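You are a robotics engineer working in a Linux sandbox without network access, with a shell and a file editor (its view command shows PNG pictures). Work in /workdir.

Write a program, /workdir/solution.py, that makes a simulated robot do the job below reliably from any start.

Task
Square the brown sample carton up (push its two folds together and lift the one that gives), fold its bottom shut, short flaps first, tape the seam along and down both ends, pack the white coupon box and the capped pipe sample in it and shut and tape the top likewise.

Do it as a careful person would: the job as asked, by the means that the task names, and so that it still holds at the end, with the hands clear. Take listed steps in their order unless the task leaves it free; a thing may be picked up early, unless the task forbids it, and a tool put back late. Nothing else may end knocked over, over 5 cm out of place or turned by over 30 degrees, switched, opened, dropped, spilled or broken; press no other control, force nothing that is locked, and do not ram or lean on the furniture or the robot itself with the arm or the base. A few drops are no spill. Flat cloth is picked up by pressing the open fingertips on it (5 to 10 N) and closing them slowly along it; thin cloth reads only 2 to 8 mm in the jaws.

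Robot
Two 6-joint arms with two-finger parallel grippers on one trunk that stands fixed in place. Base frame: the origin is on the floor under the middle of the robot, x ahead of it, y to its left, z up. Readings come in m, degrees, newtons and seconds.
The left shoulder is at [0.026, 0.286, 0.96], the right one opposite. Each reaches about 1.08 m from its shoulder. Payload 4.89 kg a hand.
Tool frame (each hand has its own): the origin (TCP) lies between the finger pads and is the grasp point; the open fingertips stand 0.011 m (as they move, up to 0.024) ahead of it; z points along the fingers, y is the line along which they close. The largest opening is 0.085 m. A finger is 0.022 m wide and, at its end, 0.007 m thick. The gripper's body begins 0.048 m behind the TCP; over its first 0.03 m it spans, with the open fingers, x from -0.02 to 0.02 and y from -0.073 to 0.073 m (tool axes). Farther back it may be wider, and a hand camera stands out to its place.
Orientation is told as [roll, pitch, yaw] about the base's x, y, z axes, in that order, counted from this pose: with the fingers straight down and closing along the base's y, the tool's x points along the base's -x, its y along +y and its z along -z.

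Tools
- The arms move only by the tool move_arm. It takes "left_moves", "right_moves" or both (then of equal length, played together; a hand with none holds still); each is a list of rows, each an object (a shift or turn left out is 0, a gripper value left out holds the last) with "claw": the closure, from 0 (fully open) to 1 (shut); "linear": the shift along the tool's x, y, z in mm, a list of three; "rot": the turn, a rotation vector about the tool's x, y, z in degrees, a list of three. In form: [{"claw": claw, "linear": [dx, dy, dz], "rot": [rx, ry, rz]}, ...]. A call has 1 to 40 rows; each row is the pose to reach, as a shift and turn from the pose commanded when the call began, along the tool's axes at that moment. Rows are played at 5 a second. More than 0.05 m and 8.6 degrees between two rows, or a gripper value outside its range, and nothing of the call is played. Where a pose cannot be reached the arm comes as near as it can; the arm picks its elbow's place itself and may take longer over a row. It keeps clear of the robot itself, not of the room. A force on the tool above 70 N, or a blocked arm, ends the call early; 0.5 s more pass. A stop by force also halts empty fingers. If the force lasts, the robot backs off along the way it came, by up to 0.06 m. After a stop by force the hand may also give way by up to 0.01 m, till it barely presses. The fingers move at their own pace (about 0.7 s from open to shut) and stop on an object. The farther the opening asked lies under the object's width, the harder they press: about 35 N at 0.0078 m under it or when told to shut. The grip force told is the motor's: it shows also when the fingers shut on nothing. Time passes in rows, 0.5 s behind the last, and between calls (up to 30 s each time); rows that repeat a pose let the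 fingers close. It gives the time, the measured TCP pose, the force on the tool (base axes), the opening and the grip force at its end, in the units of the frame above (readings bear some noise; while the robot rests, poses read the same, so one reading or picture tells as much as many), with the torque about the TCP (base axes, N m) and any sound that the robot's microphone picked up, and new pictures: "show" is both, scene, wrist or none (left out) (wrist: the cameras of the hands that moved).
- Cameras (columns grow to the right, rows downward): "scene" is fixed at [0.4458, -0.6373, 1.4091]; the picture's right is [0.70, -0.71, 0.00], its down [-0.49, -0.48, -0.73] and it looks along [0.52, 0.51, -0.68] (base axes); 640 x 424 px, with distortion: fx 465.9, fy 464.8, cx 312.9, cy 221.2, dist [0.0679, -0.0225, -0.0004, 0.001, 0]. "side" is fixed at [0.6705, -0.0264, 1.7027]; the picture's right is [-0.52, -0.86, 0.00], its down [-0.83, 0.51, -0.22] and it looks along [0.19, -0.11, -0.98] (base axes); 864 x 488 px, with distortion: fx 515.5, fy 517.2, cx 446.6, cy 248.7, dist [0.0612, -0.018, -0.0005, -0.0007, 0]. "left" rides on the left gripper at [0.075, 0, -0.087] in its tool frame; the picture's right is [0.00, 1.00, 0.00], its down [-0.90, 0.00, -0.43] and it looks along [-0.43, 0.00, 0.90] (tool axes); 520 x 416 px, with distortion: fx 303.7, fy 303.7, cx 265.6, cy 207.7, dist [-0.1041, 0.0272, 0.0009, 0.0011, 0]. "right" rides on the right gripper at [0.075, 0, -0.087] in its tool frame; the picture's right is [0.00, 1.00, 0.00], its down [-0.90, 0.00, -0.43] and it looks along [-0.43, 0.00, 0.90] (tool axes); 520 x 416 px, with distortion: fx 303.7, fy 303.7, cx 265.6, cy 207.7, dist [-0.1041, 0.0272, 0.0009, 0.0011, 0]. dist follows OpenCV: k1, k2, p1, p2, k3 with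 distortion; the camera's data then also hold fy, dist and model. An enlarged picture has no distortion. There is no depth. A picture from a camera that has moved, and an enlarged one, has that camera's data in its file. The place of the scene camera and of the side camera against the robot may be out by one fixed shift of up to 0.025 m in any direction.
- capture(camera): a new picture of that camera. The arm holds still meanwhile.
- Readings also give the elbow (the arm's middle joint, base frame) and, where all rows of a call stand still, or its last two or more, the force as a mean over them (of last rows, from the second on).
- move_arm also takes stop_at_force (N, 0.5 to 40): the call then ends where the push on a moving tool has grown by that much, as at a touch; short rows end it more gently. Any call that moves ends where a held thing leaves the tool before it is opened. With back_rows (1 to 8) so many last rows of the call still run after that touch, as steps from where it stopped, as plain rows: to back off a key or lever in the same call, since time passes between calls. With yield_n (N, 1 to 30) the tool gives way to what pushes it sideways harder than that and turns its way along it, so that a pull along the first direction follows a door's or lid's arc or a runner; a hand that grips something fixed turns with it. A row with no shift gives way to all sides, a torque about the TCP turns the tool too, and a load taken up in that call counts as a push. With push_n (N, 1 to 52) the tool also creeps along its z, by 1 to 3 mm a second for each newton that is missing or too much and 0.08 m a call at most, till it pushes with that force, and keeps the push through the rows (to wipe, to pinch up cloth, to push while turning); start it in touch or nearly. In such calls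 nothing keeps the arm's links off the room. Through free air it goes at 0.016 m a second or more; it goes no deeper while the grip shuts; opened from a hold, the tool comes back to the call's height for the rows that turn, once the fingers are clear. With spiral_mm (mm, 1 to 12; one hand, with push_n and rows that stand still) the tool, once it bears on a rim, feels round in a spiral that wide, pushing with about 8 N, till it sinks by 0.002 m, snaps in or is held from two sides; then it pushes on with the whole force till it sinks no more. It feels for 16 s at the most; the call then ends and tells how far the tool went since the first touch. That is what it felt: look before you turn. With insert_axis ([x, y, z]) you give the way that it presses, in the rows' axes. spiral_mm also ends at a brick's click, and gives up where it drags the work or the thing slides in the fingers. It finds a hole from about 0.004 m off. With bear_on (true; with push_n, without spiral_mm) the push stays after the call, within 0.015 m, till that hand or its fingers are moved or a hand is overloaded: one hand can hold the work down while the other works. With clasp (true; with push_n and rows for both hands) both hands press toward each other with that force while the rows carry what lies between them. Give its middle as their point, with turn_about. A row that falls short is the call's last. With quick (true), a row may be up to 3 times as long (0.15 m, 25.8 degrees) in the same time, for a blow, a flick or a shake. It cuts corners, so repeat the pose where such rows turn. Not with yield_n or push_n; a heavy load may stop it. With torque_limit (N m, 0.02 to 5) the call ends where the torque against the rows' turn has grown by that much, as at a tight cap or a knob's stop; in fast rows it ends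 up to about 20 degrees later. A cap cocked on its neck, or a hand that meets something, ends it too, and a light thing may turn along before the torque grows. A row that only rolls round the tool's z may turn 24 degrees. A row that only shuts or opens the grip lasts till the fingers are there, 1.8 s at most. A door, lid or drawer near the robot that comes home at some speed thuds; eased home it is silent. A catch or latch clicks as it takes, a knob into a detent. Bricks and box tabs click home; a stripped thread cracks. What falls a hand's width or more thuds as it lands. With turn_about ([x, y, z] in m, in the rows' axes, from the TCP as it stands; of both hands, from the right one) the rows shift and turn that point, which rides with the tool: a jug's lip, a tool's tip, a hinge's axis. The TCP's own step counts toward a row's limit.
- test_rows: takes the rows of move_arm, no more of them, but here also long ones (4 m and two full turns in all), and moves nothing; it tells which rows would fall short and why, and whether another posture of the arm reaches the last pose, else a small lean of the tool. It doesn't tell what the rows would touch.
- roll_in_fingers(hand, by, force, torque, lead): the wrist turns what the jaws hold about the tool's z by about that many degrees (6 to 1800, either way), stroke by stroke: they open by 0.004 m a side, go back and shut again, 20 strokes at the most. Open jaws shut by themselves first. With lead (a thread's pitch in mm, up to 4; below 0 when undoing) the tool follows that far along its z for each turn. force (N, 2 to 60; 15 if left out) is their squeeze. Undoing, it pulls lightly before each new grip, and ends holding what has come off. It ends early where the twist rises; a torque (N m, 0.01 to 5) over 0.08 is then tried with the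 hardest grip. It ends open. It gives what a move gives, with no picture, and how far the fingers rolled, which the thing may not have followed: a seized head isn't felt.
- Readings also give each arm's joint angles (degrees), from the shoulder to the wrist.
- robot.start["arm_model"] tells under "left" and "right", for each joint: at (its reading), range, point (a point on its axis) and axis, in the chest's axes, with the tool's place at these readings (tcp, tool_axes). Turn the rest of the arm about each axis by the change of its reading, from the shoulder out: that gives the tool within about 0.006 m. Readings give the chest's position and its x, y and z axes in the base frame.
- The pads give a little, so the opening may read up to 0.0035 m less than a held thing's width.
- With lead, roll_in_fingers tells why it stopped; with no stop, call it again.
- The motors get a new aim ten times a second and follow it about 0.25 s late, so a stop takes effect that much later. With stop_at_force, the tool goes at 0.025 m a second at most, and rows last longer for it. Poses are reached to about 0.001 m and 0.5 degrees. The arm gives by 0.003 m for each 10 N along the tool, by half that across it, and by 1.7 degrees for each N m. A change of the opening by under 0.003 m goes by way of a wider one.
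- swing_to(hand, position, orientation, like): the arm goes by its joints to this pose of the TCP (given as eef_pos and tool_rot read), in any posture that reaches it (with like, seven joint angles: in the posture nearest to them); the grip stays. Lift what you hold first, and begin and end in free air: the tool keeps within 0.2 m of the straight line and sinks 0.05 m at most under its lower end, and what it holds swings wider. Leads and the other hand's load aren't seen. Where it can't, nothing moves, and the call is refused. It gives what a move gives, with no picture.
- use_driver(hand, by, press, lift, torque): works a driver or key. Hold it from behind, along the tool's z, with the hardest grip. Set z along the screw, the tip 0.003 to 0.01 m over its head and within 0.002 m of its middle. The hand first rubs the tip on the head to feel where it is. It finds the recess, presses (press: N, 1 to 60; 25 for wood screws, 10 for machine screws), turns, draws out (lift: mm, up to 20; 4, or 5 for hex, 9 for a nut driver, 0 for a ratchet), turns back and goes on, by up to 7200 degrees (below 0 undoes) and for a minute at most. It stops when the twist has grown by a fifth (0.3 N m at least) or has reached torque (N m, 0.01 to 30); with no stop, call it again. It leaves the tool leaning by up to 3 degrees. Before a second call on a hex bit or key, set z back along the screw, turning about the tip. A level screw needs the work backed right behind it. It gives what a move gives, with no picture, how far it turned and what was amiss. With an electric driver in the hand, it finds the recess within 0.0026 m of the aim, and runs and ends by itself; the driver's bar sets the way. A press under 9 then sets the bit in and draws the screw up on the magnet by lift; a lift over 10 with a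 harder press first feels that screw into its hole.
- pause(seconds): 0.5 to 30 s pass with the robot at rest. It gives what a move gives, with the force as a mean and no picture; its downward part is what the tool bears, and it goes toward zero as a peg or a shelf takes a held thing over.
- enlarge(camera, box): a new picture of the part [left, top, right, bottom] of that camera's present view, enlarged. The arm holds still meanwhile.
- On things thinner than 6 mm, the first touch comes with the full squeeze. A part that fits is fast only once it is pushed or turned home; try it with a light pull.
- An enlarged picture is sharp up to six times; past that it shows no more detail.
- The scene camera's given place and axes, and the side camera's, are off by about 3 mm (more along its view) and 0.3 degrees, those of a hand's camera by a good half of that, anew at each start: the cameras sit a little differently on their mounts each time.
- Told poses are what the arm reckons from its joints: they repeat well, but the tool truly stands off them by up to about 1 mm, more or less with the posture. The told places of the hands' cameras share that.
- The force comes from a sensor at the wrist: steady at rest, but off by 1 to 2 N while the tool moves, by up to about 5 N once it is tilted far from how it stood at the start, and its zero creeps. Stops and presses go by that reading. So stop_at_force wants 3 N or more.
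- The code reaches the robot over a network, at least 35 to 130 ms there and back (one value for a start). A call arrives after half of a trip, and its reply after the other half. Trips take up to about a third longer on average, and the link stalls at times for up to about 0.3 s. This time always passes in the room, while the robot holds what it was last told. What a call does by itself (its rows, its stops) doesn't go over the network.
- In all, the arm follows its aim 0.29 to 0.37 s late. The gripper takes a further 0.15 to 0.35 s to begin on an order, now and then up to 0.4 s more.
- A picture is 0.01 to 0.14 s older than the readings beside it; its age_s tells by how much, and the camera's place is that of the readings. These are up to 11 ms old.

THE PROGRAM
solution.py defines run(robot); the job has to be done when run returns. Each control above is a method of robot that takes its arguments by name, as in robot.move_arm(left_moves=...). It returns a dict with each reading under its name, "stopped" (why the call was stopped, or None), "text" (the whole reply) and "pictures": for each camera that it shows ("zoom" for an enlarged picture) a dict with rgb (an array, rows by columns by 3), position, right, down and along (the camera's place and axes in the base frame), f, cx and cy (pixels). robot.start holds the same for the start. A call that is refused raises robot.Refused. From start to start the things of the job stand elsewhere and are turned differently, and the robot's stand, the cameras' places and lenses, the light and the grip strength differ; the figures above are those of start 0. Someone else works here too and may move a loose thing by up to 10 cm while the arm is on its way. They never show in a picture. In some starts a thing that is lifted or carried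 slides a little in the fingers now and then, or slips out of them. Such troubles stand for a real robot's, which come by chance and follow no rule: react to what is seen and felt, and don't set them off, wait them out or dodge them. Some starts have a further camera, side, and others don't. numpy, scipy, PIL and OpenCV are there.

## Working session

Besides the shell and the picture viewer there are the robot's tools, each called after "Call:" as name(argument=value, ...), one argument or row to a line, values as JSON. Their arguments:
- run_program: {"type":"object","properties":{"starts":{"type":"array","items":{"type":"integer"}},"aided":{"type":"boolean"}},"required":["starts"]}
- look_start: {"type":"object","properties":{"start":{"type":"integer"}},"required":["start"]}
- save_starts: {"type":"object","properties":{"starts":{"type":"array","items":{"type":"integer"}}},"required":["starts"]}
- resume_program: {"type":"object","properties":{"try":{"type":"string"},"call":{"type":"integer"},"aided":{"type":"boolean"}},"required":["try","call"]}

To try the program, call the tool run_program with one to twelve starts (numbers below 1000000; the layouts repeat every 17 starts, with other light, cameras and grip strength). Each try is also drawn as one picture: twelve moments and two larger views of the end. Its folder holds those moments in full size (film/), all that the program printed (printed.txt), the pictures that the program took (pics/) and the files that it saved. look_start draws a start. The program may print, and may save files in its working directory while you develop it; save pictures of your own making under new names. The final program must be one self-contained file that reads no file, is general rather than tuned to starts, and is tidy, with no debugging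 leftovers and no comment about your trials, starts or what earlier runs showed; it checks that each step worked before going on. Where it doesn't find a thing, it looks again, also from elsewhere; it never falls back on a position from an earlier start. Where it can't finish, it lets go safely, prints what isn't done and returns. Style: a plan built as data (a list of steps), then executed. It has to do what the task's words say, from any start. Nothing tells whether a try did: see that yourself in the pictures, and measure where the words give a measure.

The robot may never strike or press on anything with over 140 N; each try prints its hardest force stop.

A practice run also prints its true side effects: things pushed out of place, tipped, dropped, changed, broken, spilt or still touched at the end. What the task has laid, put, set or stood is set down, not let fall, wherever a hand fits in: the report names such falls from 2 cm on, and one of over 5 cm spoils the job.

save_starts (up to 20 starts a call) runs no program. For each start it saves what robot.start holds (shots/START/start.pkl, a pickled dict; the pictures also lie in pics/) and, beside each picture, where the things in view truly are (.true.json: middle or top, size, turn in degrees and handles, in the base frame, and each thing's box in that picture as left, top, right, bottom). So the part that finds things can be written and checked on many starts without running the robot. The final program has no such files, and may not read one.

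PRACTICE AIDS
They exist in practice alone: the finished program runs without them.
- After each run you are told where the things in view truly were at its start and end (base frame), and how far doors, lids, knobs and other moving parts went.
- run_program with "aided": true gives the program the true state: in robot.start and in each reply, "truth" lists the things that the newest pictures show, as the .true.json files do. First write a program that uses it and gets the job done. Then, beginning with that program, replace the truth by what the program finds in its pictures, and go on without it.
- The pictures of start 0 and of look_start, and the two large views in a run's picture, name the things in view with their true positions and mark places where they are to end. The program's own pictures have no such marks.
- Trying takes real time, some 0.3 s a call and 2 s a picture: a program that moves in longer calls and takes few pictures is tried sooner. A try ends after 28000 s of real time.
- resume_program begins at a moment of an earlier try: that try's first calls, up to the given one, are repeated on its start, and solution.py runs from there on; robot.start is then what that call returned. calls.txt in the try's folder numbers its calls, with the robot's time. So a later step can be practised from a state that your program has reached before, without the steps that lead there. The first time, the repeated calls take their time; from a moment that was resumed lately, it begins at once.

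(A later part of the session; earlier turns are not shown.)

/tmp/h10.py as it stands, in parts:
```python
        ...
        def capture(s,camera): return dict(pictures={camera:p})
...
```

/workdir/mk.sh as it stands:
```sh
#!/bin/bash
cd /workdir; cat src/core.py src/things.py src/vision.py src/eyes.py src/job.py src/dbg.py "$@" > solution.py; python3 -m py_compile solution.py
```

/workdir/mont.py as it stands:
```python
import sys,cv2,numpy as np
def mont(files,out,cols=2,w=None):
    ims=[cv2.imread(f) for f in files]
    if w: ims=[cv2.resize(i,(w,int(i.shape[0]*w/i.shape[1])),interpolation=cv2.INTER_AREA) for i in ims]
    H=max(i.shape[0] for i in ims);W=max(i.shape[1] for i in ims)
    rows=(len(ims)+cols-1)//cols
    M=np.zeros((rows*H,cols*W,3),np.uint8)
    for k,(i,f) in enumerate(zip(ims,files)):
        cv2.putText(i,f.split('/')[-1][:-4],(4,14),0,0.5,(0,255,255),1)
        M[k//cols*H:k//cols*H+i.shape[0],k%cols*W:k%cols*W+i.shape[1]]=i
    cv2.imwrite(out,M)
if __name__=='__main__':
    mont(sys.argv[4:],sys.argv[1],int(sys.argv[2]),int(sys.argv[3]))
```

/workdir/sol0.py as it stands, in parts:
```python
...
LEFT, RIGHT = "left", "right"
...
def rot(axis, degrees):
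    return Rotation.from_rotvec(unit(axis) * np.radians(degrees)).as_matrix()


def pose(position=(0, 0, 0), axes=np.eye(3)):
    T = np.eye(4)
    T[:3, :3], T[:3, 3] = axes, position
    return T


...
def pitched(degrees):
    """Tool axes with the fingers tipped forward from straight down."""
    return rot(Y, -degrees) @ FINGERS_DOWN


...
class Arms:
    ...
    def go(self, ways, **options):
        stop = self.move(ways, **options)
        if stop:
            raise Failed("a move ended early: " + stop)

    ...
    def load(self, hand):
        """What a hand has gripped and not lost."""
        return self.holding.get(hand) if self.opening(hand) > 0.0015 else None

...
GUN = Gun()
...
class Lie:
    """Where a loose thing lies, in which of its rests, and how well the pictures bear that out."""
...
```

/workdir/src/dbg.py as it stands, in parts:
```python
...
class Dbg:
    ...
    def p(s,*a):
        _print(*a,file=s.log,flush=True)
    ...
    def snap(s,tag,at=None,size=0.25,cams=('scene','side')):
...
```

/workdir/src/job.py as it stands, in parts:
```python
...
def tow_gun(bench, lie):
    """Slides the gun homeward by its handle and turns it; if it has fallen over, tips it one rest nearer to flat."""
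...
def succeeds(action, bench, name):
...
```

```bash
cd /workdir; for d in runs/056*; do echo $d; grep -E '^(>>|!!|CRASH)' $d/log.txt | cut -c1-170; done
```

```text
runs/056_start20
!! Trouble at 'slide the flat carton between the hands': the flat carton is not on the work spot
!! Trouble at 'drop': a move ended early: stopped in row 20 (right hand): the held thing left the tool; the commanded pose is now the measured one
>> fell ([0.766, -0.492, 0.769], -64.0, 0, 0.769) C [0.727, 0.034] 179.0
>> tow 0 [  0.707   -0.418  -63.0573] ([0.766, -0.492, 0.769], -64.0, 0, 0.769) C [0.727, 0.034] 179.0
>> result True ([0.813, -0.668, 0.769], 15.0, 0, 0.769) C [0.727, 0.034] 179.0
>>>> DROP 1 2 0.76
>> fell ([0.961, -0.237, 0.769], 129.0, 0, 0.769) C [0.727, 0.034] 179.0
>> tow 0 [  1.031   -0.3    128.2065] ([0.961, -0.237, 0.769], 129.0, 0, 0.769) C [0.727, 0.034] 179.0
>> result True ([0.814, -0.667, 0.769], 15.0, 0, 0.769) C [0.727, 0.034] 179.0
>>>> DROP 2 0 0.74
>> fell ([0.805, -0.577, 0.767], -155.0, 176, 0.761) C [0.727, 0.034] 179.0
>> tow 1 [   0.899    -0.553  -155.3609] ([0.805, -0.577, 0.767], -155.0, 176, 0.761) C [0.727, 0.034] 179.0
>> tow 1 [  0.7106  -0.5731 -35.807 ] ([0.778, -0.644, 0.767], -36.0, 176, 0.761) C [0.727, 0.034] 179.0
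>> tow 3 [  0.659   -0.577  -46.0844] ([0.746, -0.623, 0.789], -47.0, 90, 0.772) C [0.727, 0.034] 179.0
>> result True ([0.764, -0.672, 0.769], -32.0, 0, 0.769) C [0.727, 0.034] 179.0
>>>> DROP 3 1 0.29
>> fell ([0.771, -0.299, 0.769], -146.0, 0, 0.769) C [0.727, 0.034] 179.0
>> tow 0 [   0.838    -0.233  -145.8387] ([0.771, -0.299, 0.769], -146.0, 0, 0.769) C [0.727, 0.034] 179.0
>> result True ([0.779, -0.646, 0.769], -26.0, 0, 0.769) C [0.727, 0.034] 179.0
>>>> DROP 4 3 0.12
>> fell ([0.902, -0.081, 0.769], -121.0, 0, 0.769) C [0.722, 0.039] 180.0
!! Trouble at 'right': it does not show how the tape gun lies
!! Trouble at 'right': it does not show how the tape gun lies
!! Trouble at 'right': it does not show how the tape gun lies
!! Trouble at 'right': it does not show how the tape gun lies
>> result False ([0.902, -0.081, 0.769], -121.0, 0, 0.769) C [0.722, 0.039] 180.0
CRASH Traceback (most recent call last):
!! CRASH
runs/056_start21
>>>> DROP 0 1 0.24
>> fell ([0.754, -0.261, 0.769], -175.0, 0, 0.769) C [0.729, 0.031] 179.0
>> tow 0 [   0.848    -0.237  -175.4248] ([0.754, -0.261, 0.769], -175.0, 0, 0.769) C [0.729, 0.031] 179.0
>> tow 0 [  0.7128  -0.3028 -55.8849] ([0.777, -0.367, 0.769], -56.0, 0, 0.769) C [0.729, 0.031] 179.0
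>> result True ([0.843, -0.396, 0.769], -12.0, 0, 0.769) C [0.729, 0.031] 179.0
>>>> DROP 1 2 0.84
>> fell ([0.991, -0.243, 0.81], 169.0, 90, 0.843) C [0.729, 0.031] 179.0
>> tow 6 [  1.086   -0.231  170.0126] ([0.991, -0.243, 0.81], 169.0, 90, 0.843) C [0.729, 0.031] 179.0
!! Trouble at 'right': towing the gun ended early: the pose is out of reach
>> tow 3 [  0.9313  -0.3686 167.879 ] ([0.831, -0.376, 0.789], 167.0, 90, 0.772) C [0.729, 0.031] 179.0
!! Trouble at 'right': towing the gun ended early: the pose is out of reach
>> tow 3 [  0.8788  -0.3545 169.1957] ([0.779, -0.364, 0.789], 168.0, 90, 0.772) C [0.729, 0.031] 179.0
>> tow 3 [  0.7266  -0.2896 -70.1142] ([0.783, -0.366, 0.789], -71.0, 90, 0.772) C [0.729, 0.031] 179.0
>> result True ([0.769, -0.381, 0.769], -43.0, 0, 0.769) C [0.729, 0.031] 179.0
>>>> DROP 2 0 0.13
>> fell ([0.671, -0.362, 0.769], -80.0, 0, 0.769) C [0.729, 0.031] 179.0
>> tow 0 [  0.6387  -0.2751 -79.494 ] ([0.671, -0.362, 0.769], -80.0, 0, 0.769) C [0.729, 0.031] 179.0
>> result True ([0.844, -0.398, 0.769], -12.0, 0, 0.769) C [0.729, 0.031] 179.0
>>>> DROP 3 1 0.77
>> fell ([0.796, -0.287, 0.767], 170.0, 176, 0.761) C [0.729, 0.031] 179.0
>> tow 1 [  0.889   -0.323  170.1571] ([0.796, -0.287, 0.767], 170.0, 176, 0.761) C [0.729, 0.031] 179.0
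>> tow 1 [  0.772   -0.2793 -69.8384] ([0.785, -0.373, 0.767], -70.0, 176, 0.761) C [0.729, 0.031] 179.0
!! Trouble at 'right': it does not show how the tape gun lies
!! Trouble at 'right': it does not show how the tape gun lies
!! Trouble at 'right': it does not show how the tape gun lies
!! Trouble at 'right': it does not show how the tape gun lies
>> result False ([0.646, -0.309, 0.783], -12.0, 102, 0.735) C [0.729, 0.031] 179.0
CRASH Traceback (most recent call last):
!! CRASH
runs/056_start31
>>>> DROP 0 1 0.63
>> fell ([0.768, -0.183, 0.769], -149.0, 0, 0.769) C [0.724, 0.039] -179.0
>> tow 0 [   0.84     -0.123  -150.0226] ([0.768, -0.183, 0.769], -149.0, 0, 0.769) C [0.724, 0.039] -179.0
!! Trouble at 'right': a move ended early: stopped in row 1 (right hand): the force on the tool changed by as much as was asked; the commanded pose now lies on the row's 
>> tow 0 [   0.842    -0.125  -150.9191] ([0.769, -0.184, 0.769], -150.0, 0, 0.769) C [0.734, 0.042] -179.0
!! Trouble at 'right': a move ended early: stopped in row 1 (right hand): the force on the tool changed by as much as was asked; the commanded pose now lies on the row's 
>> tow 0 [   0.856    -0.145  -159.2869] ([0.775, -0.193, 0.769], -158.0, 0, 0.769) C [0.8, 0.065] 167.0
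>> tow 0 [  0.6918  -0.2869 -39.747 ] ([0.775, -0.332, 0.769], -40.0, 0, 0.769) C [0.8, 0.066] 167.0
>> result True ([0.825, -0.309, 0.769], 10.0, 0, 0.769) C [0.8, 0.066] 167.0
>>>> DROP 1 2 0.18
>> fell ([0.98, -0.261, 0.789], 161.0, 90, 0.772) C [0.726, 0.038] -180.0
>> tow 3 [  1.078  -0.262 162.283] ([0.98, -0.261, 0.789], 161.0, 90, 0.772) C [0.726, 0.038] -180.0
!! Trouble at 'right': a move ended early: stopped in row 3 (right hand): the force on the tool changed by as much as was asked; the commanded pose now lies on the row's 
>> tow 3 [  1.078   -0.262  161.9538] ([0.98, -0.261, 0.789], 161.0, 90, 0.772) C [0.726, 0.038] -180.0
!! Trouble at 'right': a move ended early: stopped in row 3 (right hand): the force on the tool changed by as much as was asked; the commanded pose now lies on the row's 
>> tow 3 [  1.079   -0.263  161.9538] ([0.981, -0.262, 0.789], 161.0, 90, 0.772) C [0.726, 0.038] -180.0
!! Trouble at 'right': a move ended early: stopped in row 3 (right hand): the force on the tool changed by as much as was asked; the commanded pose now lies on the row's 
>> tow 3 [  1.079   -0.263  161.9538] ([0.981, -0.262, 0.789], 161.0, 90, 0.772) C [0.726, 0.038] -180.0
!! Trouble at 'right': a move ended early: stopped in row 3 (right hand): the force on the tool changed by as much as was asked; the commanded pose now lies on the row's 
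>> result False ([0.981, -0.262, 0.789], 161.0, 90, 0.772) C [0.726, 0.038] -180.0
CRASH Traceback (most recent call last):
!! CRASH
runs/056_start33
>>>> DROP 0 1 0.19
>> fell ([0.88, -0.308, 0.769], 141.0, 0, 0.769) C [0.728, 0.032] -180.0
>> tow 0 [  0.962   -0.356  140.4594] ([0.88, -0.308, 0.769], 141.0, 0, 0.769) C [0.728, 0.032] -180.0
>> result True ([0.779, -0.369, 0.769], 20.0, 0, 0.769) C [0.728, 0.032] -180.0
>>>> DROP 1 2 0.43
>> fell ([0.809, -0.141, 0.769], -150.0, 0, 0.769) C [0.714, 0.048] -173.0
>> tow 0 [   0.883    -0.083  -150.9191] ([0.809, -0.141, 0.769], -150.0, 0, 0.769) C [0.714, 0.048] -173.0
!! Trouble at 'right': a move ended early: stopped in row 1 (right hand): the force on the tool changed by as much as was asked; the commanded pose now lies on the row's 
>> tow 0 [   0.897    -0.11   -160.4823] ([0.815, -0.155, 0.769], -159.0, 0, 0.769) C [0.779, 0.082] 147.0
>> tow 0 [  0.6938  -0.2997 -40.0459] ([0.776, -0.345, 0.769], -40.0, 0, 0.769) C [0.779, 0.082] 147.0
>> result True ([0.825, -0.395, 0.769], -3.0, 0, 0.769) C [0.779, 0.082] 147.0
>>>> DROP 2 0 0.71
>> fell ([0.871, -0.331, 0.769], 154.0, 0, 0.769) C [0.728, 0.028] -180.0
>> tow 0 [  0.961   -0.359  153.6088] ([0.871, -0.331, 0.769], 154.0, 0, 0.769) C [0.728, 0.028] -180.0
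>> result True ([0.784, -0.369, 0.769], 34.0, 0, 0.769) C [0.728, 0.028] -180.0
>>>> DROP 3 1 0.07
>> fell ([0.924, -0.384, 0.769], 106.0, 0, 0.769) C [0.728, 0.028] -180.0
>> tow 0 [  0.964  -0.472 105.494] ([0.924, -0.384, 0.769], 106.0, 0, 0.769) C [0.728, 0.028] -180.0
>> result True ([0.828, -0.395, 0.769], -3.0, 0, 0.769) C [0.728, 0.028] -180.0
>>>> DROP 4 3 0.96
>> fell ([0.963, -0.044, 0.789], -116.0, 90, 0.772) C [0.707, 0.03] 171.0
!! Trouble at 'right': it does not show how the tape gun lies
!! Trouble at 'right': it does not show how the tape gun lies
!! Trouble at 'right': it does not show how the tape gun lies
!! Trouble at 'right': it does not show how the tape gun lies
>> result False ([0.963, -0.044, 0.789], -116.0, 90, 0.772) C [0.707, 0.03] 171.0
CRASH Traceback (most recent call last):
!! CRASH
```

```bash
cd /workdir && ls runs/056_start21 | grep -v look | head -30; grep -n '>> tow 1 \[  0.772' runs/056_start21/log.txt; awk '/>> tow 1 \[  0.772/{f=1} f{print; n++} n>32{exit}' runs/056_start21/log.txt | cut -c1-260
```

```text
calls.txt
film
film.png
log.txt
pics
printed.txt
s129_fell0_scene.png
s206_fell1_scene.png
s379_fell2_scene.png
s435_fell3_scene.png
solution.py
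state00.pkl
state01.pkl
state02.pkl
state03.pkl
state04.pkl
state05.pkl
state06.pkl
state07.pkl
state08.pkl
439:>> tow 1 [  0.772   -0.2793 -69.8384] ([0.785, -0.373, 0.767], -70.0, 176, 0.761) C [0.729, 0.031] 179.0
>> tow 1 [  0.772   -0.2793 -69.8384] ([0.785, -0.373, 0.767], -70.0, 176, 0.761) C [0.729, 0.031] 179.0
#480 test_rows W=87.4 bb=49 fb=49 ft=1 lb=90 rb=94 C[729,31,866] y179 t90
#481  R[778,-298,889] F[0.4,0.2,-0.1] o70.4 W=87.4 bb=49 fb=49 ft=1 lb=90 rb=94 C[729,31,866] y179 t90
#482  R[777,-298,769] F[0.3,0.9,0.5] o70.4 W=87.4 bb=49 fb=49 ft=1 lb=90 rb=94 C[729,31,866] y179 t90
#483  R[777,-298,769] F[-0.3,0.3,0.8] o22.0 g42 W=87.4 bb=49 fb=49 ft=1 lb=90 rb=94 C[729,31,866] y179 t90
#484  R[708,-333,804] F[-0.8,-0.9,-3.7] o22.0 W=87.4 bb=49 fb=49 ft=1 lb=90 rb=94 C[729,31,866] y179 t90
#485  R[706,-337,799] F[-0.3,-0.4,-3.2] o22.0 W=87.4 bb=49 fb=49 ft=1 lb=90 rb=94 C[729,31,866] y179 t90
#486  R[706,-337,799] F[0.4,-0.6,-0.4] o60.7 W=87.4 bb=49 fb=49 ft=1 lb=90 rb=94 C[729,31,866] y179 t90
#487  R[662,-391,809] F[0.9,-0.6,-0.5] o60.5 W=87.4 bb=49 fb=49 lb=90 rb=94 C[729,31,866] y179 t90
#488  L[635,159,1160] F[-0.8,-0.6,1.4] o85.1 R[663,-390,1040] F[-0.1,-0.3,0.3] o60.5 W=87.4 bb=49 fb=49 ft=1 lb=90 rb=94 C[729,31,866] y179 t90
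#489  L[635,159,1160] F[-0.7,-0.9,1.3] o85.1 R[635,-241,1160] F[-0.5,-0.5,0.7] o85.1 | heard: thud W=87.4 bb=49 fb=49 ft=1 lb=90 rb=94 C[729,31,866] y179 t90
  look104 carton [ 0.726  -0.047  -0.5543] [0.3] 90.0 (90.0, 50.0) (0.0, 0.0) err (array([-2.3, -1.2, -0.5]), 179.0, 90) 0.7s
#492  R[635,-241,1160] F[-0.9,-1.0,1.2] o85.1 W=87.4 bb=49 fb=49 ft=1 lb=90 rb=94 C[729,31,866] y179 t90
#493  R[630,-405,1059] F[-0.8,-0.3,0.5] o85.1 W=87.4 bb=49 fb=49 ft=1 lb=90 rb=94 C[729,31,866] y179 t90
  look106 tape gun None [0.06, 0.07, 0.06, 0.09, 0.08, 0.09, 0.09, 0.1, 0.09, 0.09, 0.08] err ([0.646, -0.309, 0.783], -12.0, 102) 11.4s
#496  R[630,-405,1059] F[-0.4,0.0,0.7] o85.1 W=87.4 bb=49 fb=49 ft=1 lb=90 rb=94 C[729,31,866] y179 t90
#497  R[650,-500,1059] F[-0.1,0.0,0.6] o85.1 W=87.4 bb=49 fb=49 ft=1 lb=90 rb=94 C[729,31,866] y179 t90
  look107 tape gun (9, array([  0.776,  -0.696, -39.471])) [0.09, 0.08, 0.11, 0.09, 0.1, 0.11, 0.1, 0.08, 0.11, 0.3, 0.13] err (array([ 195.7, -403.5,   39.8]), -12.0, 102) 26.5s
#499  R[650,-500,1059] F[-0.7,-0.3,0.5] o85.1 W=87.4 bb=49 fb=49 ft=1 lb=90 rb=94 C[729,31,866] y179 t90
#500  R[570,-270,1060] F[-0.1,0.1,0.8] o85.1 W=87.4 bb=49 fb=49 ft=1 lb=90 rb=94 C[729,31,866] y179 t90
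  look108 tape gun None [0.07, 0.08, 0.11, 0.14, 0.15, 0.14, 0.15, 0.16, 0.12, 0.14, 0.12] err ([0.646, -0.309, 0.783], -12.0, 102) 24.4s
#502  R[570,-270,1060] F[-0.3,0.6,0.7] o85.1 W=87.4 bb=49 fb=49 ft=1 lb=90 rb=94 C[729,31,866] y179 t90
#503  R[770,-200,1060] F[-0.9,0.6,0.6] o85.1 W=87.4 bb=49 fb=49 ft=1 lb=90 rb=94 C[729,31,866] y179 t90
  look109 tape gun (8, array([  1.125 ,  -0.315 , -12.4864])) [0.05, 0.09, 0.11, 0.11, 0.13, 0.14, 0.15, 0.15, 0.4, 0.15, 0.14] err (array([556.6,   6.5,  35.6]), -12.0, 102) 18.3s
#505  R[770,-200,1060] F[-0.6,0.3,0.3] o85.1 W=87.4 bb=49 fb=49 ft=1 lb=90 rb=94 C[729,31,866] y179 t90
#506  R[670,-720,1059] F[-0.6,0.9,0.3] o85.1 W=87.4 bb=49 fb=49 lb=90 rb=94 C[729,31,866] y179 t90
  look110 tape gun None [0.07, 0.07, 0.1, 0.1, 0.08, 0.1, 0.09, 0.1, 0.09, 0.1, 0.12] err ([0.646, -0.309, 0.783], -12.0, 102) 17.5s
#508  R[670,-720,1059] F[-0.2,0.2,0.2] o85.1 W=87.4 bb=49 fb=49 lb=90 rb=94 C[729,31,866] y179 t90
#509  R[850,-179,1059] F[0.1,1.0,0.3] o85.1 W=87.4 bb=49 fb=49 ft=1 lb=90 rb=94 C[729,31,866] y179 t90
#511  R[850,-180,1059] F[0.0,0.7,0.3] o85.1 W=87.4 bb=49 fb=49 ft=1 lb=90 rb=94 C[729,31,866] y179 t90
#512  R[851,-483,1060] F[-1.1,-0.7,0.7] o85.1 W=87.4 bb=49 fb=49 ft=1 lb=90 rb=94 C[729,31,866] y179 t90
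#514  R[851,-483,1060] F[-0.9,-0.9,1.1] o85.1 W=87.4 bb=49 fb=49 ft=1 lb=90 rb=94 C[729,31,866] y179 t90
#515  R[850,-302,1060] F[-0.6,-0.3,0.3] o85.1 W=87.4 bb=49 fb=49 ft=1 lb=90 rb=94 C[729,31,866] y179 t90
```

```bash
cd /workdir && python3 mont.py v/a.png 2 640 $(ls runs/056_start31/*fell1* runs/056_start20/*fell4* runs/056_start33/*fell4* runs/056_start21/*fell3*); cat lk.py
```

```text
# lk.py cols run:look ...
import sys,pickle,glob,cv2,numpy as np
ims=[]
for a in sys.argv[2:]:
    r,k=a.split(':'); L=pickle.load(open(glob.glob('/workdir/runs/%s*/**/look%03d.pkl'%(r,int(k)),recursive=True)[0],'rb'))
    for h,p in L['pics'].items():
        im=cv2.resize(cv2.imdecode(p['rgb'],1)[...,::-1],(520,416)).copy(); cv2.putText(im,a+h,(5,15),0,.5,(0,255,255)); ims.append(im)
c=int(sys.argv[1]); ims+=[ims[0]*0]*(-len(ims)%c)
cv2.imwrite('/workdir/v/b.png',np.vstack([np.hstack(ims[i:i+c]) for i in range(0,len(ims),c)]))
```

View /workdir/v/a.png

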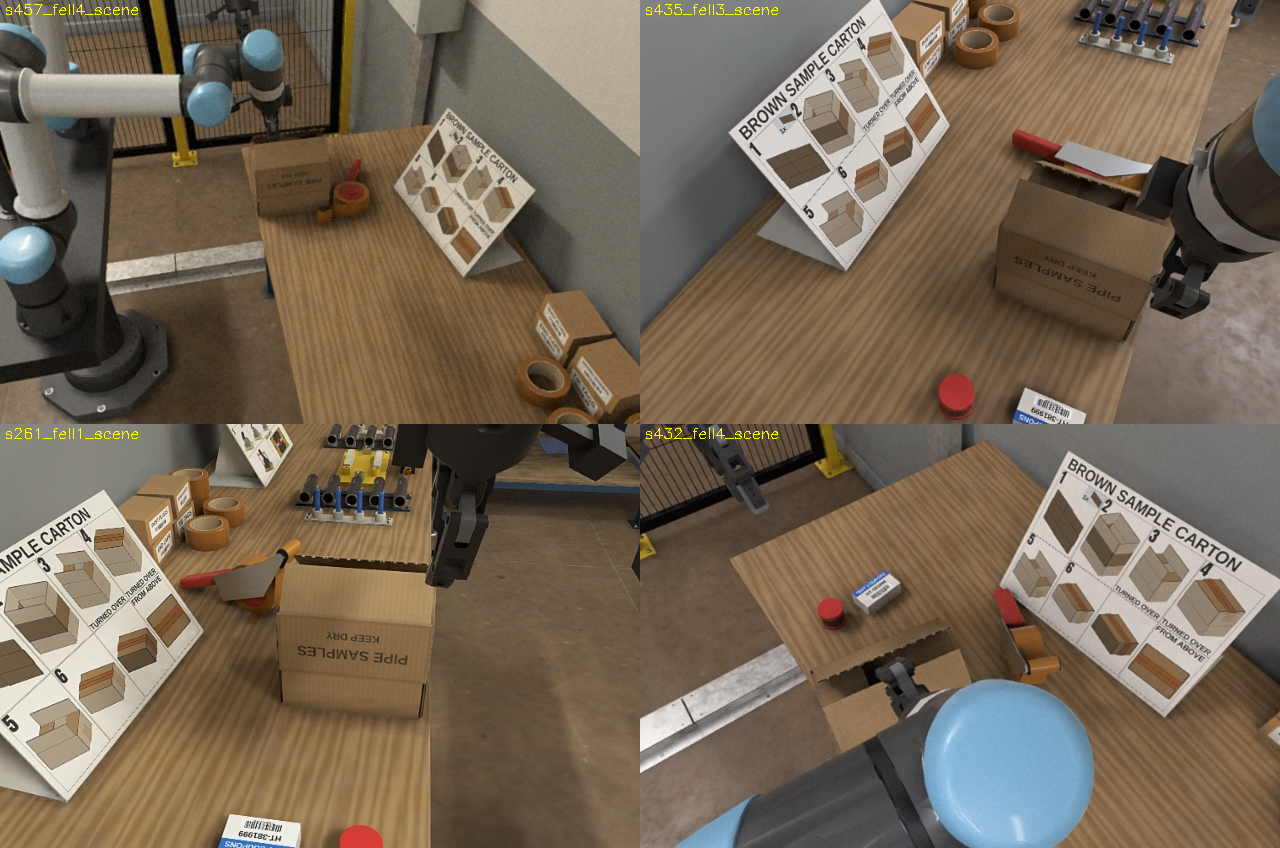

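```bash
cd /workdir && for f in runs/0{25..56}*/log.txt runs/0{25..56}*/*/log.txt; do [ -f $f ] && grep -H -B1 -E 'R\[.*left the tool' $f | grep -E 'left the tool' | grep -v 'L\[' | cut -c1-150; done 2>/dev/null | head -60; grep -H 'left the tool\|slipped\|askew' runs/04{4,9}*/printed.txt | cut -c1-170
```

```text
runs/034_start2/log.txt:#325  R[777,-467,853] F[0.5,1.4,-1.4] o0.0 | heard: thud stopped in row 27 (right hand): the held thing left the tool; the com
runs/034_start6/log.txt:#173  R[765,-608,875] F[0.7,-0.4,-0.3] o0.0 | heard: thud stopped in row 23 (right hand): the held thing left the tool; the co
runs/034_start9/log.txt:#272  R[776,-479,1061] F[0.1,0.0,1.7] o0.0 | heard: thud stopped in row 9 (right hand): the held thing left the tool; the comm
runs/038_start12/log.txt:#131  R[756,-493,942] F[0.4,-0.3,0.7] o0.0 | stopped in row 1 (right hand): the held thing left the tool; the commanded pose 
runs/038_start12/log.txt:#149  R[735,-511,925] F[0.0,-0.5,0.9] o0.0 | stopped in row 9 (right hand): the held thing left the tool; the commanded pose 
runs/038_start12/log.txt:#171  R[743,-453,1080] F[0.2,-1.7,1.1] o0.0 | heard: thud stopped in row 7 (right hand): the held thing left the tool; the co
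runs/038_start18/log.txt:#434  R[824,-509,903] F[-0.5,0.5,-0.8] o0.0 | stopped in row 8 (right hand): the held thing left the tool; the commanded pose
runs/038_start18/log.txt:#567  R[802,-337,1087] F[0.4,-0.7,-0.4] o0.0 | stopped in row 12 (right hand): the held thing left the tool; the commanded po
runs/039_start12/log.txt:#125  R[782,-270,1184] F[-0.6,-0.7,0.2] o0.0 | stopped in row 7 (right hand): the held thing left the tool; the commanded pos
runs/039_start12/log.txt:#167  R[748,-452,867] F[0.0,-0.1,0.9] o0.0 | stopped in row 9 (right hand): the held thing left the tool; the commanded pose 
runs/039_start12/log.txt:#188  R[716,-413,1034] F[0.6,-1.6,-1.3] o0.0 | stopped in row 24 (right hand): the held thing left the tool; the commanded po
runs/042_start30/log.txt:#121  R[788,-413,930] F[1.1,-1.7,-2.1] o0.0 | stopped in row 8 (right hand): the held thing left the tool; the commanded pose
runs/042_start31/log.txt:#126  R[768,-295,952] F[2.3,-0.6,0.3] o0.0 | stopped in row 18 (right hand): the held thing left the tool; the commanded pose
runs/042_start34/log.txt:#405  R[765,-500,984] F[-0.1,0.3,-1.6] o0.0 | stopped in row 21 (right hand): the held thing left the tool; the commanded pos
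runs/042_start34/log.txt:#504  R[801,-530,883] F[-0.2,-0.1,-0.1] o0.0 | stopped in row 13 (right hand): the held thing left the tool; the commanded po
runs/056_start20/log.txt:#134  R[848,-488,976] F[-2.7,-2.5,-2.2] o0.0 | stopped in row 20 (right hand): the held thing left the tool; the commanded po
runs/049_start113/printed.txt:Trouble at 'tape the top': a move ended early: stopped in row 10 (right hand): the held thing left the tool; the commanded pose is now the m
runs/049_start121/printed.txt:Trouble at 'tape the bottom': a move ended early: stopped in row 13 (right hand): the held thing left the tool; the commanded pose is now th
```

```bash
cd /workdir && cat src/dbg.py res.sh exp/p115.py exp/probe2.py; sed -n 476,490p runs/056_start21/calls.txt | cut -c1-150
```

```text
np.set_printoptions(precision=4, suppress=True, linewidth=200)
class Dbg:
    def __init__(s, robot):
        s.r=robot; s.start=robot.start; s.Refused=robot.Refused; s.n=0; s.truth={}; s.last=robot.start; s.upd(robot.start); s.log=open('log.txt','w')
    def upd(s,r):
        s.fresh={t['name'].replace('brown sample carton ',''):t for t in (r.get('truth') or [])} if not isinstance(r.get('truth'),dict) else {t['name'].replace('brown sample carton ',''):t for t in r['truth']['things']}
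        s.truth.update(s.fresh)
    def p(s,*a):
        _print(*a,file=s.log,flush=True)
    def state(s):
        o=[]
        for n,t in s.fresh.items():
            if 'flap' in n and abs(t['now'])>=1: o.append(''.join(w[0] for w in n.split()[:2])+'=%d'%round(t['now']))
        o.sort()
        w=[t['now'] if 'back' not in n else 180-t['now'] for n,t in s.fresh.items() if 'wall' in n]
        if w: o.insert(0,'W=%.1f'%w[0])
        c=s.fresh.get('brown sample carton')
        if c: o.append('C[%d,%d,%d] y%d t%d'%(*[round(v*1000) for v in c['centre']],c['yaw'],c['tilt']))
        return ' '.join(o)
    def __getattr__(s,name):
        f=getattr(s.r,name)
        def g(**k):
            r=f(**k); s.n+=1; s.upd(r)
            line='#%d %s'%(s.n,name if name!='move_arm' else '')
            if 'left_eef_pos' in r:
                s.last=r
                for h in ('left','right'):
                    if h+'_moves' in k or name!='move_arm' or np.linalg.norm(r[h+'_wrist_force'])>4:
                        line+=' %s%s F%s o%.1f'%(h[0].upper(),[round(v*1000) for v in r[h+'_eef_pos']],r[h+'_wrist_force'],r[h+'_opening']*1000)+(' g%d'%r[h+'_gripper_force'] if h+'_moves' in k and k[h+'_moves'][-1].get('claw')==1 else '')
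                line=line.replace(', ',',')
                extra=[l for l in r['text'].split('\n') if not l.startswith(('left_','right_','time_s','chest','left joints allow','right joints allow','stops so far'))]
                if extra: line+=' | '+' '.join(extra).replace('the force on the tool changed by as much as was asked; the commanded pose now lies on the row\'s line, as far along as the tool got','touch')[:300]
            if name not in('capture','enlarge'): s.p(line,s.state())
            return r
        return g
    def snap(s,tag,at=None,size=0.25,cams=('scene','side')):
        for c in cams:
            if c in('left','right') or at is None: im=s.capture(camera=c)['pictures'][c]['rgb']
            else:
                if not isinstance(s.__dict__.get('cam_'+c),dict):
                    s.__dict__['cam_'+c]=s.start.get('pictures',{}).get(c) or s.capture(camera=c)['pictures'][c]
                p=s.__dict__['cam_'+c]; d=np.asarray(at)-p['position']; z=d@p['along']
                u=p['cx']+p['f']*(d@p['right'])/z; v=p['cy']+p['f']*(d@p['down'])/z; r=p['f']*size/z*0.75
                H,W=p['rgb'].shape[:2]
                im=s.enlarge(camera=c,box=[int(max(0,u-r)),int(max(0,v-r)),int(min(W,u+r)),int(min(H,v+r))])['pictures']['zoom']['rgb']
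            cv2.imwrite('s%03d_%s_%s.png'%(s.n,tag,c),im[...,::-1])
        s.p('  snap',tag,'#%d'%s.n,s.state())
#!/bin/bash
# res.sh runprefix stepno  -> builds solution.py for resume, prints call number
cd /workdir; d=$(ls -d runs/${1}* | tail -1); f=$(find $d -name $(printf 'state%02d.pkl' $2))
echo "RESUME='$(base64 -w0 $f)'" > exp/resume.py; ./mk.sh exp/debug.py exp/resume.py $3; echo $d; grep "== $2 " $(find $d -name log.txt)
def PRELUDE(bench,R):
    bench.spot[1]=bench.arms.told[LEFT][1,3]-0.2; bench.taping_spot[1]=max(-0.05,bench.spot[1]-0.1)
    bench.carton_place=bench.spot.copy(); bench.see_carton()
    go=bench.arms.go
    def go2(*a,**k):
        go(*a,**k); R.capture(camera='scene'); R.p('   ',R.state())
    bench.arms.go=go2
    return 15
LAST=15
_print=print
def run(robot):
    R=Dbg(robot); arms=Arms(R); np.set_printoptions(precision=1,suppress=True)
    def rep(tag):
        R.capture(camera='scene'); R.capture(camera='right')
        t=R.truth.get('red tape gun'); G=GUN.grasp@inverse(arms.measured(RIGHT))
        h,c=apply(G,t['handles'][0]),apply(G,t['centre'])
        print(tag,'TCP',arms.measured(RIGHT)[:3,3]*1000,'handle',h*1000,'mid',(c-GUN.middle)*1000,'pivot',np.degrees(np.arctan2((c-h)[2],(c-h)[0])).round(1),arms.force(RIGHT),arms.opening(RIGHT))
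    rep('now')
    R.snap('x',arms.measured(RIGHT)[:3,3]-0.05*Z,0.3)
476 1184.7 s move_arm
477 1186.8 s move_arm
478 1186.8 s capture
479 1216.9 s capture
480 1217.0 s test_rows
481 1220.5 s move_arm
482 1226.0 s move_arm
483 1228.5 s move_arm
484 1237.4 s move_arm
485 1239.9 s move_arm
486 1241.9 s move_arm
487 1244.0 s move_arm
488 1245.9 s move_arm
489 1248.6 s move_arm
490 1248.6 s capture
```

```bash
cd /workdir
awk '/>> tow 3 \[  1.078/{f=1} f{print; n++} n>8{exit}' runs/056_start31/log.txt | cut -c1-200; awk '/>> tow 6 \[  1.086/{f=1} f{print; n++} n>40{exit}' runs/056_start21/log.txt | cut -c1-330 | grep -v look | cut -c1-300 | grep -E 'test_rows|reach|tow'; python3 - <<'E'
import json,glob
for f in sorted(glob.glob('shots/*/pics/*scene.true.json'))[:1]:
    d=json.load(open(f)); d=d if isinstance(d,list) else d['things']; print([t['name'] for t in d])
E
```

```text
>> tow 3 [  1.078  -0.262 162.283] ([0.98, -0.261, 0.789], 161.0, 90, 0.772) C [0.726, 0.038] -180.0
#285 test_rows W=88.3 bb=52 bt=2 fb=48 ft=1 lb=94 lt=1 rb=90 C[726,38,866] y-180 t90
#286 test_rows W=88.3 bb=52 bt=2 fb=48 ft=1 lb=94 lt=1 rb=90 C[726,38,866] y-180 t90
#287 test_rows W=88.3 bb=52 bt=2 fb=48 ft=1 lb=94 lt=1 rb=90 C[726,38,866] y-180 t90
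#288 test_rows W=88.3 bb=52 bt=2 fb=48 ft=1 lb=94 lt=1 rb=90 C[726,38,866] y-180 t90
#289 test_rows W=88.3 bb=52 bt=2 fb=48 ft=1 lb=94 lt=1 rb=90 C[726,38,866] y-180 t90
#290 test_rows W=88.3 bb=52 bt=2 fb=48 ft=1 lb=94 lt=1 rb=90 C[726,38,866] y-180 t90
#291 test_rows W=88.3 bb=52 bt=2 fb=48 ft=1 lb=94 lt=1 rb=90 C[726,38,866] y-180 t90
#292 test_rows W=88.3 bb=52 bt=2 fb=48 ft=1 lb=94 lt=1 rb=90 C[726,38,866] y-180 t90
>> tow 6 [  1.086   -0.231  170.0126] ([0.991, -0.243, 0.81], 169.0, 90, 0.843) C [0.729, 0.031] 179.0
#230 test_rows W=87.4 bb=49 fb=49 ft=1 lb=90 rb=94 C[729,31,866] y179 t90
#231 test_rows W=87.4 bb=49 fb=49 ft=1 lb=90 rb=94 C[729,31,866] y179 t90
#232 test_rows W=87.4 bb=49 fb=49 ft=1 lb=90 rb=94 C[729,31,866] y179 t90
#233 test_rows W=87.4 bb=49 fb=49 ft=1 lb=90 rb=94 C[729,31,866] y179 t90
#234 test_rows W=87.4 bb=49 fb=49 ft=1 lb=90 rb=94 C[729,31,866] y179 t90
#235 test_rows W=87.4 bb=49 fb=49 ft=1 lb=90 rb=94 C[729,31,866] y179 t90
#236 test_rows W=87.4 bb=49 fb=49 ft=1 lb=90 rb=94 C[729,31,866] y179 t90
#237 test_rows W=87.4 bb=49 fb=49 ft=1 lb=90 rb=94 C[729,31,866] y179 t90
#238 test_rows W=87.4 bb=49 fb=49 ft=1 lb=90 rb=94 C[729,31,866] y179 t90
#239 test_rows W=87.4 bb=49 fb=49 ft=1 lb=90 rb=94 C[729,31,866] y179 t90
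#240 test_rows W=87.4 bb=49 fb=49 ft=1 lb=90 rb=94 C[729,31,866] y179 t90
#245  R[850,-380,844] F[0.1,0.0,-4.2] o34.1 | right hand out of reach, approached as far as the arm can: row 11 (row 11: joint 6 at its end (1 is at the shoulder); short by 0.001 m and 4.0 degrees) W=87.4 bb=49 fb=49 lb=90 rb=94 C[729,31,866] y179 t90
!! Trouble at 'right': towing the gun ended early: the pose is out of reach
>> tow 3 [  0.9313  -0.3686 167.879 ] ([0.831, -0.376, 0.789], 167.0, 90, 0.772) C [0.729, 0.031] 179.0
#272 test_rows W=87.4 bb=49 fb=49 ft=1 lb=90 rb=94 C[729,31,866] y179 t90
['brown sample carton', 'white coupon box', 'brown sample carton inside', 'capped pipe sample', 'brown sample carton front bottom flap', 'brown sample carton back bottom flap', 'brown sample carton left bottom flap', 'brown sample carton right bottom flap', 'brown sample carton left wall', 'brown sample carton back wall', 'brown sample carton right wall', 'brown sample carton left top flap', 'brown sample carton front top flap', 'brown sample carton back top flap']
```

```bash
cd /workdir && awk '/>> tow 3 \[  1.078/{f=1} f&&!/test_rows/{print; n++} n>4{exit}' runs/056_start31/log.txt | cut -c1-160; echo; awk '/>> tow 6 \[  1.086/{f=1} f&&!/test_rows|look/{print; n++} n>44{exit}' runs/056_start21/log.txt | sed 's/W=87.*//' | grep -vE 'o85.1 *$' | cut -c1-250; cat kin.py | head -40
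```

```text
>> tow 3 [  1.078  -0.262 162.283] ([0.98, -0.261, 0.789], 161.0, 90, 0.772) C [0.726, 0.038] -180.0
#314  R[1053,-288,903] F[3.2,2.4,-1.6] o70.4 W=88.3 fb=48 lb=94 lt=1 C[726,38,866] y-180 t90
#315  R[1053,-288,826] F[3.5,2.7,-1.8] o70.4 | stopped in row 3 (right hand): touch W=88.3 fb=48 lb=94 lt=1 C[726,38,866] y-180 t90
!! Trouble at 'right': a move ended early: stopped in row 3 (right hand): the force on the tool changed by as much as was asked; the commanded pose now lies on 
#316  L[636,260,1160] F[1.0,0.2,-0.9] o85.3 R[1050,-287,1039] F[3.9,2.2,-1.7] o70.4 W=88.3 bb=52 fb=48 lb=94 rb=90 C[726,38,866] y-180 t90

>> tow 6 [  1.086   -0.231  170.0126] ([0.991, -0.243, 0.81], 169.0, 90, 0.843) C [0.729, 0.031] 179.0
#241  R[1005,-257,1080] F[-0.1,0.4,0.0] o70.4 
#242  R[1062,-258,961] F[-0.2,0.0,0.2] o70.4 
#243  R[1061,-258,841] F[-0.3,0.9,0.7] o70.4 
#244  R[1061,-258,841] F[0.1,1.0,0.7] o34.1 g42 
#245  R[850,-380,844] F[0.1,0.0,-4.2] o34.1 | right hand out of reach, approached as far as the arm can: row 11 (row 11: joint 6 at its end (1 is at the shoulder); short by 0.001 m and 4.0 degrees) 
#246  R[850,-380,844] F[-0.2,0.7,0.1] o60.1 
#247  R[810,-375,901] F[-0.1,0.2,-0.1] o60.1 
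!! Trouble at 'right': towing the gun ended early: the pose is out of reach
#248  L[635,160,1160] F[-0.5,-0.4,1.4] o85.1 R[811,-375,1040] F[-0.3,0.0,-0.5] o60.1 
#251  R[811,-375,1040] F[0.2,-0.2,-0.4] o60.1 
>> tow 3 [  0.9313  -0.3686 167.879 ] ([0.831, -0.376, 0.789], 167.0, 90, 0.772) C [0.729, 0.031] 179.0
#275  R[852,-395,1025] F[-0.8,0.0,0.3] o70.0 
#276  R[909,-395,903] F[0.1,-0.2,0.5] o70.0 
#277  R[909,-394,783] F[-1.1,0.1,0.9] o70.0 
#278  R[909,-394,783] F[-0.6,0.1,0.7] o34.1 g43 
#279  R[857,-380,784] F[-0.8,-1.4,-1.0] o34.1 | right hand out of reach, approached as far as the arm can: row 5 (row 5: joint 6 at its end (1 is at the shoulder); short by 0.004 m and 5.0 degrees) 
#280  R[857,-380,785] F[-0.3,0.2,0.0] o60.5 
#281  R[857,-380,855] F[-0.1,0.2,0.3] o60.5 
!! Trouble at 'right': towing the gun ended early: the pose is out of reach
#282  L[635,159,1160] F[-1.0,-0.5,1.7] o85.1 R[856,-380,1040] F[-0.3,-0.2,-0.5] o60.5 
#285  R[856,-380,1041] F[-0.9,0.3,-0.3] o60.5 
import pickle,numpy as np
exec(open('/workdir/src/core.py').read())
np.set_printoptions(precision=3,suppress=True,linewidth=160)
S=pickle.load(open('/workdir/shots/0/start.pkl','rb'))
def fk(h,q,full=False):
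    m=S['arm_model'][h];T=pose([0,0,0.96]);J=[];P=[]
    for i in (0,1,3,4,5,6):
        P.append(apply(T,m['point'][i]));J.append(T[:3,:3]@m['axis'][i])
        T=T@pose(m["point"][i],rot(m["axis"][i],q[len(P)-1]-m["at"][i]))@pose(-np.array(m["point"][i]))
    u,_,v=np.linalg.svd(np.array(m['tool_axes']).T)
    T=T@pose(m['tcp'],u@v)
    if full: return T,np.array([np.r_[np.cross(a,T[:3,3]-p),a] for a,p in zip(J,P)]).T,np.array(P)
    return T
def q0(h): return np.array(S['arm_model'][h]['at'])[[0,1,3,4,5,6]]
LIM=np.array(S['arm_model']['left']['range'])[[0,1,3,4,5,6]]
def ik(h,T,q):
    q=q.copy()
    for it in range(30):
        F,J,P=fk(h,q,True)
        e=np.r_[T[:3,3]-F[:3,3],F[:3,:3]@np.radians(turn_between(F,T))]
        if np.linalg.norm(e)<2e-4: break
        d=J.T@np.linalg.solve(J@J.T+1e-5*np.eye(6),e)
        d*=min(1,0.3/np.abs(d).max())
        q=np.clip(q+np.degrees(d),LIM[:,0],LIM[:,1])
    return q,np.linalg.norm(e),P
def track(h,Ts,q=None,v=True):
    q=q0(h) if q is None else q;A=fk(h,q)
    for T in Ts:
        n=int(max(np.linalg.norm(T[:3,3]-A[:3,3])/0.04,np.linalg.norm(turn_between(A,T))/8))+1;w=0;mj=0
        for i in range(n):
            qq,e,P=ik(h,blend(A,T,(i+1)/n),q);w=max(w,e);mj=max(mj,abs(qq-q).max());q=qq
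        A=T
        if v: print(h,T[:3,3],'q',q.round(0),'err %.3f/%.3f step %d'%(e,w,mj),'w1',P[3],'w2',P[4])
    return q
```

```bash
cd /workdir && cat > exp/p21.py <<'E'
def PRELUDE(bench,R):
    bench.arms.holding={}
    bench.lies[GUN]=Lie(GUN,1,np.array([0.772,-0.2793,-69.8384]))
    move=bench.arms.move
    def move2(*a,**k):
        r=move(*a,**k); R.capture(camera='scene'); R.capture(camera='left'); t=R.truth.get('red tape gun'); R.p('>>',t['centre'],t['yaw'],t['tilt'],t['handles'][0])
        R.snap('m',cams=('left',)); return r
    bench.arms.go({LEFT:pose([0.6,-0.08,1.1],rot(X,-40)@pitched(5))})
    bench.arms.move=move2
    succeeds(lambda b:tow_gun(b,b.lies[GUN]),bench,'tow')
    return 99
E
./res.sh 056_start21 8 exp/p21.py
```

```text
runs/056_start21
== 8 tape the bottom @102
```

Call:
resume_program(
  try="056_start21",
  call=479,
  aided=true,
)

```text
start 21: the program ran to its end; ended at 1254 s after 37 calls; force stops 0; side effects: none; picture: runs/057_start21/film.png
truly, at the start (base frame, m): brown sample carton middle [0.857, -0.057, 0.742], turned -83.0 degrees; white coupon box middle [0.998, 0.248, 0.756], turned -28.0 degrees; brown sample carton inside top [0.813, -0.062, 0.818], turned -83.0 degrees; capped pipe sample middle [0.815, 0.23, 0.762], turned -21.0 degrees; brown sample carton back bottom flap middle [0.787, -0.216, 0.751], turned to 0.0 degrees (shut 90.0, open 0.0); brown sample carton front bottom flap middle [0.769, -0.067, 0.742], turned to 0.0 degrees (shut 90.0, open 0.0); brown sample carton left bottom flap middle [0.768, -0.032, 0.748], turned to 0.0 degrees (shut 90.0, open 0.0); brown sample carton back wall middle [0.875, -0.205, 0.751], turned to 178.0 degrees (shut 90.0, open 0.0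); red tape gun middle [0.844, -0.395, 0.769], turned -12.0 degrees; brown sample carton left wall middle [0.853, -0.022, 0.748], turned to 2.0 degrees (shut 90.0, open 0.0)
truly, at the end (base frame, m): brown sample carton middle [0.729, 0.031, 0.866], turned 179.0 degrees; white coupon box middle [0.685, 0.203, 0.756], turned 1.0 degrees; brown sample carton inside top [0.728, -0.046, 0.911], turned 179.0 degrees; capped pipe sample middle [0.815, 0.23, 0.762], turned -21.0 degrees; brown sample carton back bottom flap middle [0.721, -0.094, 0.942], turned to 48.7 degrees (shut 90.0, open 0.0); brown sample carton front bottom flap middle [0.729, 0.002, 0.942], turned to 48.7 degrees (shut 90.0, open 0.0); brown sample carton right bottom flap middle [0.651, -0.047, 0.911], turned to 93.7 degrees (shut 90.0, open 0.0); brown sample carton back wall middle [0.721, -0.123, 0.866], turned to 92.6 degrees (shut 90.0, open 0.0); brown sample carton right wall middle [0.613, -0.045, 0.866], turned to 87.4 degrees (shut 90.0, open 0.0); brown sample carton left bottom flap middle [0.799, -0.045, 0.913], turned to 90.0 degrees (shut 90.0, open 0.0); red tape gun middle [0.747, -0.352, 0.827], turned -7.0 degrees; brown sample carton left wall middle [0.837, -0.047, 0.866], turned to 87.4 degrees (shut 90.0, open 0.0); brown sample carton back top flap middle [0.721, -0.123, 0.778], turned to 0.4 degrees (shut 90.0, open 0.0); brown sample carton front top flap middle [0.729, 0.03, 0.778], turned to 1.1 degrees (shut 90.0, open 0.0); brown sample carton right top flap middle [0.613, -0.045, 0.782], turned to -0.0 degrees (shut 90.0, open 0.0)
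truly, parts that move: brown sample carton back bottom flap turns from 90 (shut) to 0 (open) degrees: 0 at the start, 0 to 90.4 on the way, 48.7 at the end; brown sample carton front bottom flap turns from 90 (shut) to 0 (open) degrees: 0 at the start, -0.6 to 90.3 on the way, 48.7 at the end; brown sample carton left bottom flap turns from 90 (shut) to 0 (open) degrees: 0 at the start, -2.3 to 166.1 on the way, 90 at the end; brown sample carton back wall turns from 90 (shut) to 0 (open) degrees: 178 at the start, 45 to 178 on the way, 92.6 at the end; brown sample carton left wall turns from 90 (shut) to 0 (open) degrees: 2 at the start, 2 to 135 on the way, 87.4 at the end; brown sample carton left top flap turns from 90 (shut) to 0 (open) degrees: 0 at the start, 0 to 0 on the way, 0 at the end; brown sample carton front top flap turns from 90 (shut) to 0 (open) degrees: 0 at the start, 0 to 2.5 on the way, 1.1 at the end; brown sample carton back top flap turns from 90 (shut) to 0 (open) degrees: 0 at the start, 0 to 0.9 on the way, 0.4 at the end
('DONE',)
```

```bash
cd /workdir; d=$(dirname $(find runs/057_start21 -name log.txt)); sed 's/W=87.*//' $d/log.txt | grep -v snap | cut -c1-150; python3 mont.py v/a.png 3 480 $(ls $d/s*_m_left.png | tail -6)
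```

```text
#103  L[601,-81,1100] F[-0.5,0.2,1.6] o85.1 
#104 test_rows 
#105  R[778,-298,890] F[-0.1,0.5,0.9] o70.4 
>> [0.785, -0.373, 0.767] -70.0 176 [0.769, -0.279, 0.761]
#109  R[777,-298,770] F[0.0,0.4,0.6] o70.4 
>> [0.785, -0.373, 0.767] -70.0 176 [0.769, -0.279, 0.761]
#113  R[777,-298,770] F[-0.6,0.6,0.5] o22.0 g42 
>> [0.786, -0.372, 0.767] -70.0 176 [0.77, -0.279, 0.761]
#117  R[708,-333,805] F[-0.3,0.0,-3.7] o22.0 
#118  R[706,-338,800] F[-0.2,0.2,-3.5] o22.0 
>> [0.776, -0.367, 0.799] -26.0 102 [0.692, -0.323, 0.793]
#122  R[706,-338,799] F[-0.5,0.4,0.0] o60.5 
>> [0.767, -0.375, 0.79] -36.0 90 [0.692, -0.32, 0.773]
#126  R[662,-391,810] F[1.0,-0.6,-0.6] o60.5 
>> [0.739, -0.388, 0.793] -9.0 90 [0.646, -0.372, 0.784]
#130  L[601,-81,1101] F[-0.8,-0.8,2.1] o85.1 R[664,-391,1040] F[-0.4,-0.3,0.3] o60.7 
>> [0.747, -0.352, 0.827] -7.0 90 [0.698, -0.346, 0.908]
#134  L[635,159,1160] F[-0.2,-0.4,1.5] o85.1 R[635,-242,1160] F[-0.7,-0.2,0.6] o85.1 
>> [0.747, -0.352, 0.827] -7.0 90 [0.698, -0.346, 0.908]
  look1 carton [ 0.727  -0.047  -0.5543] [0.29] 90.0 (90.0, 50.0) (0.0, 0.0) err (array([-1.3, -1.2, -0.5]), 179.0, 90) 0.4s
!! DONE
```

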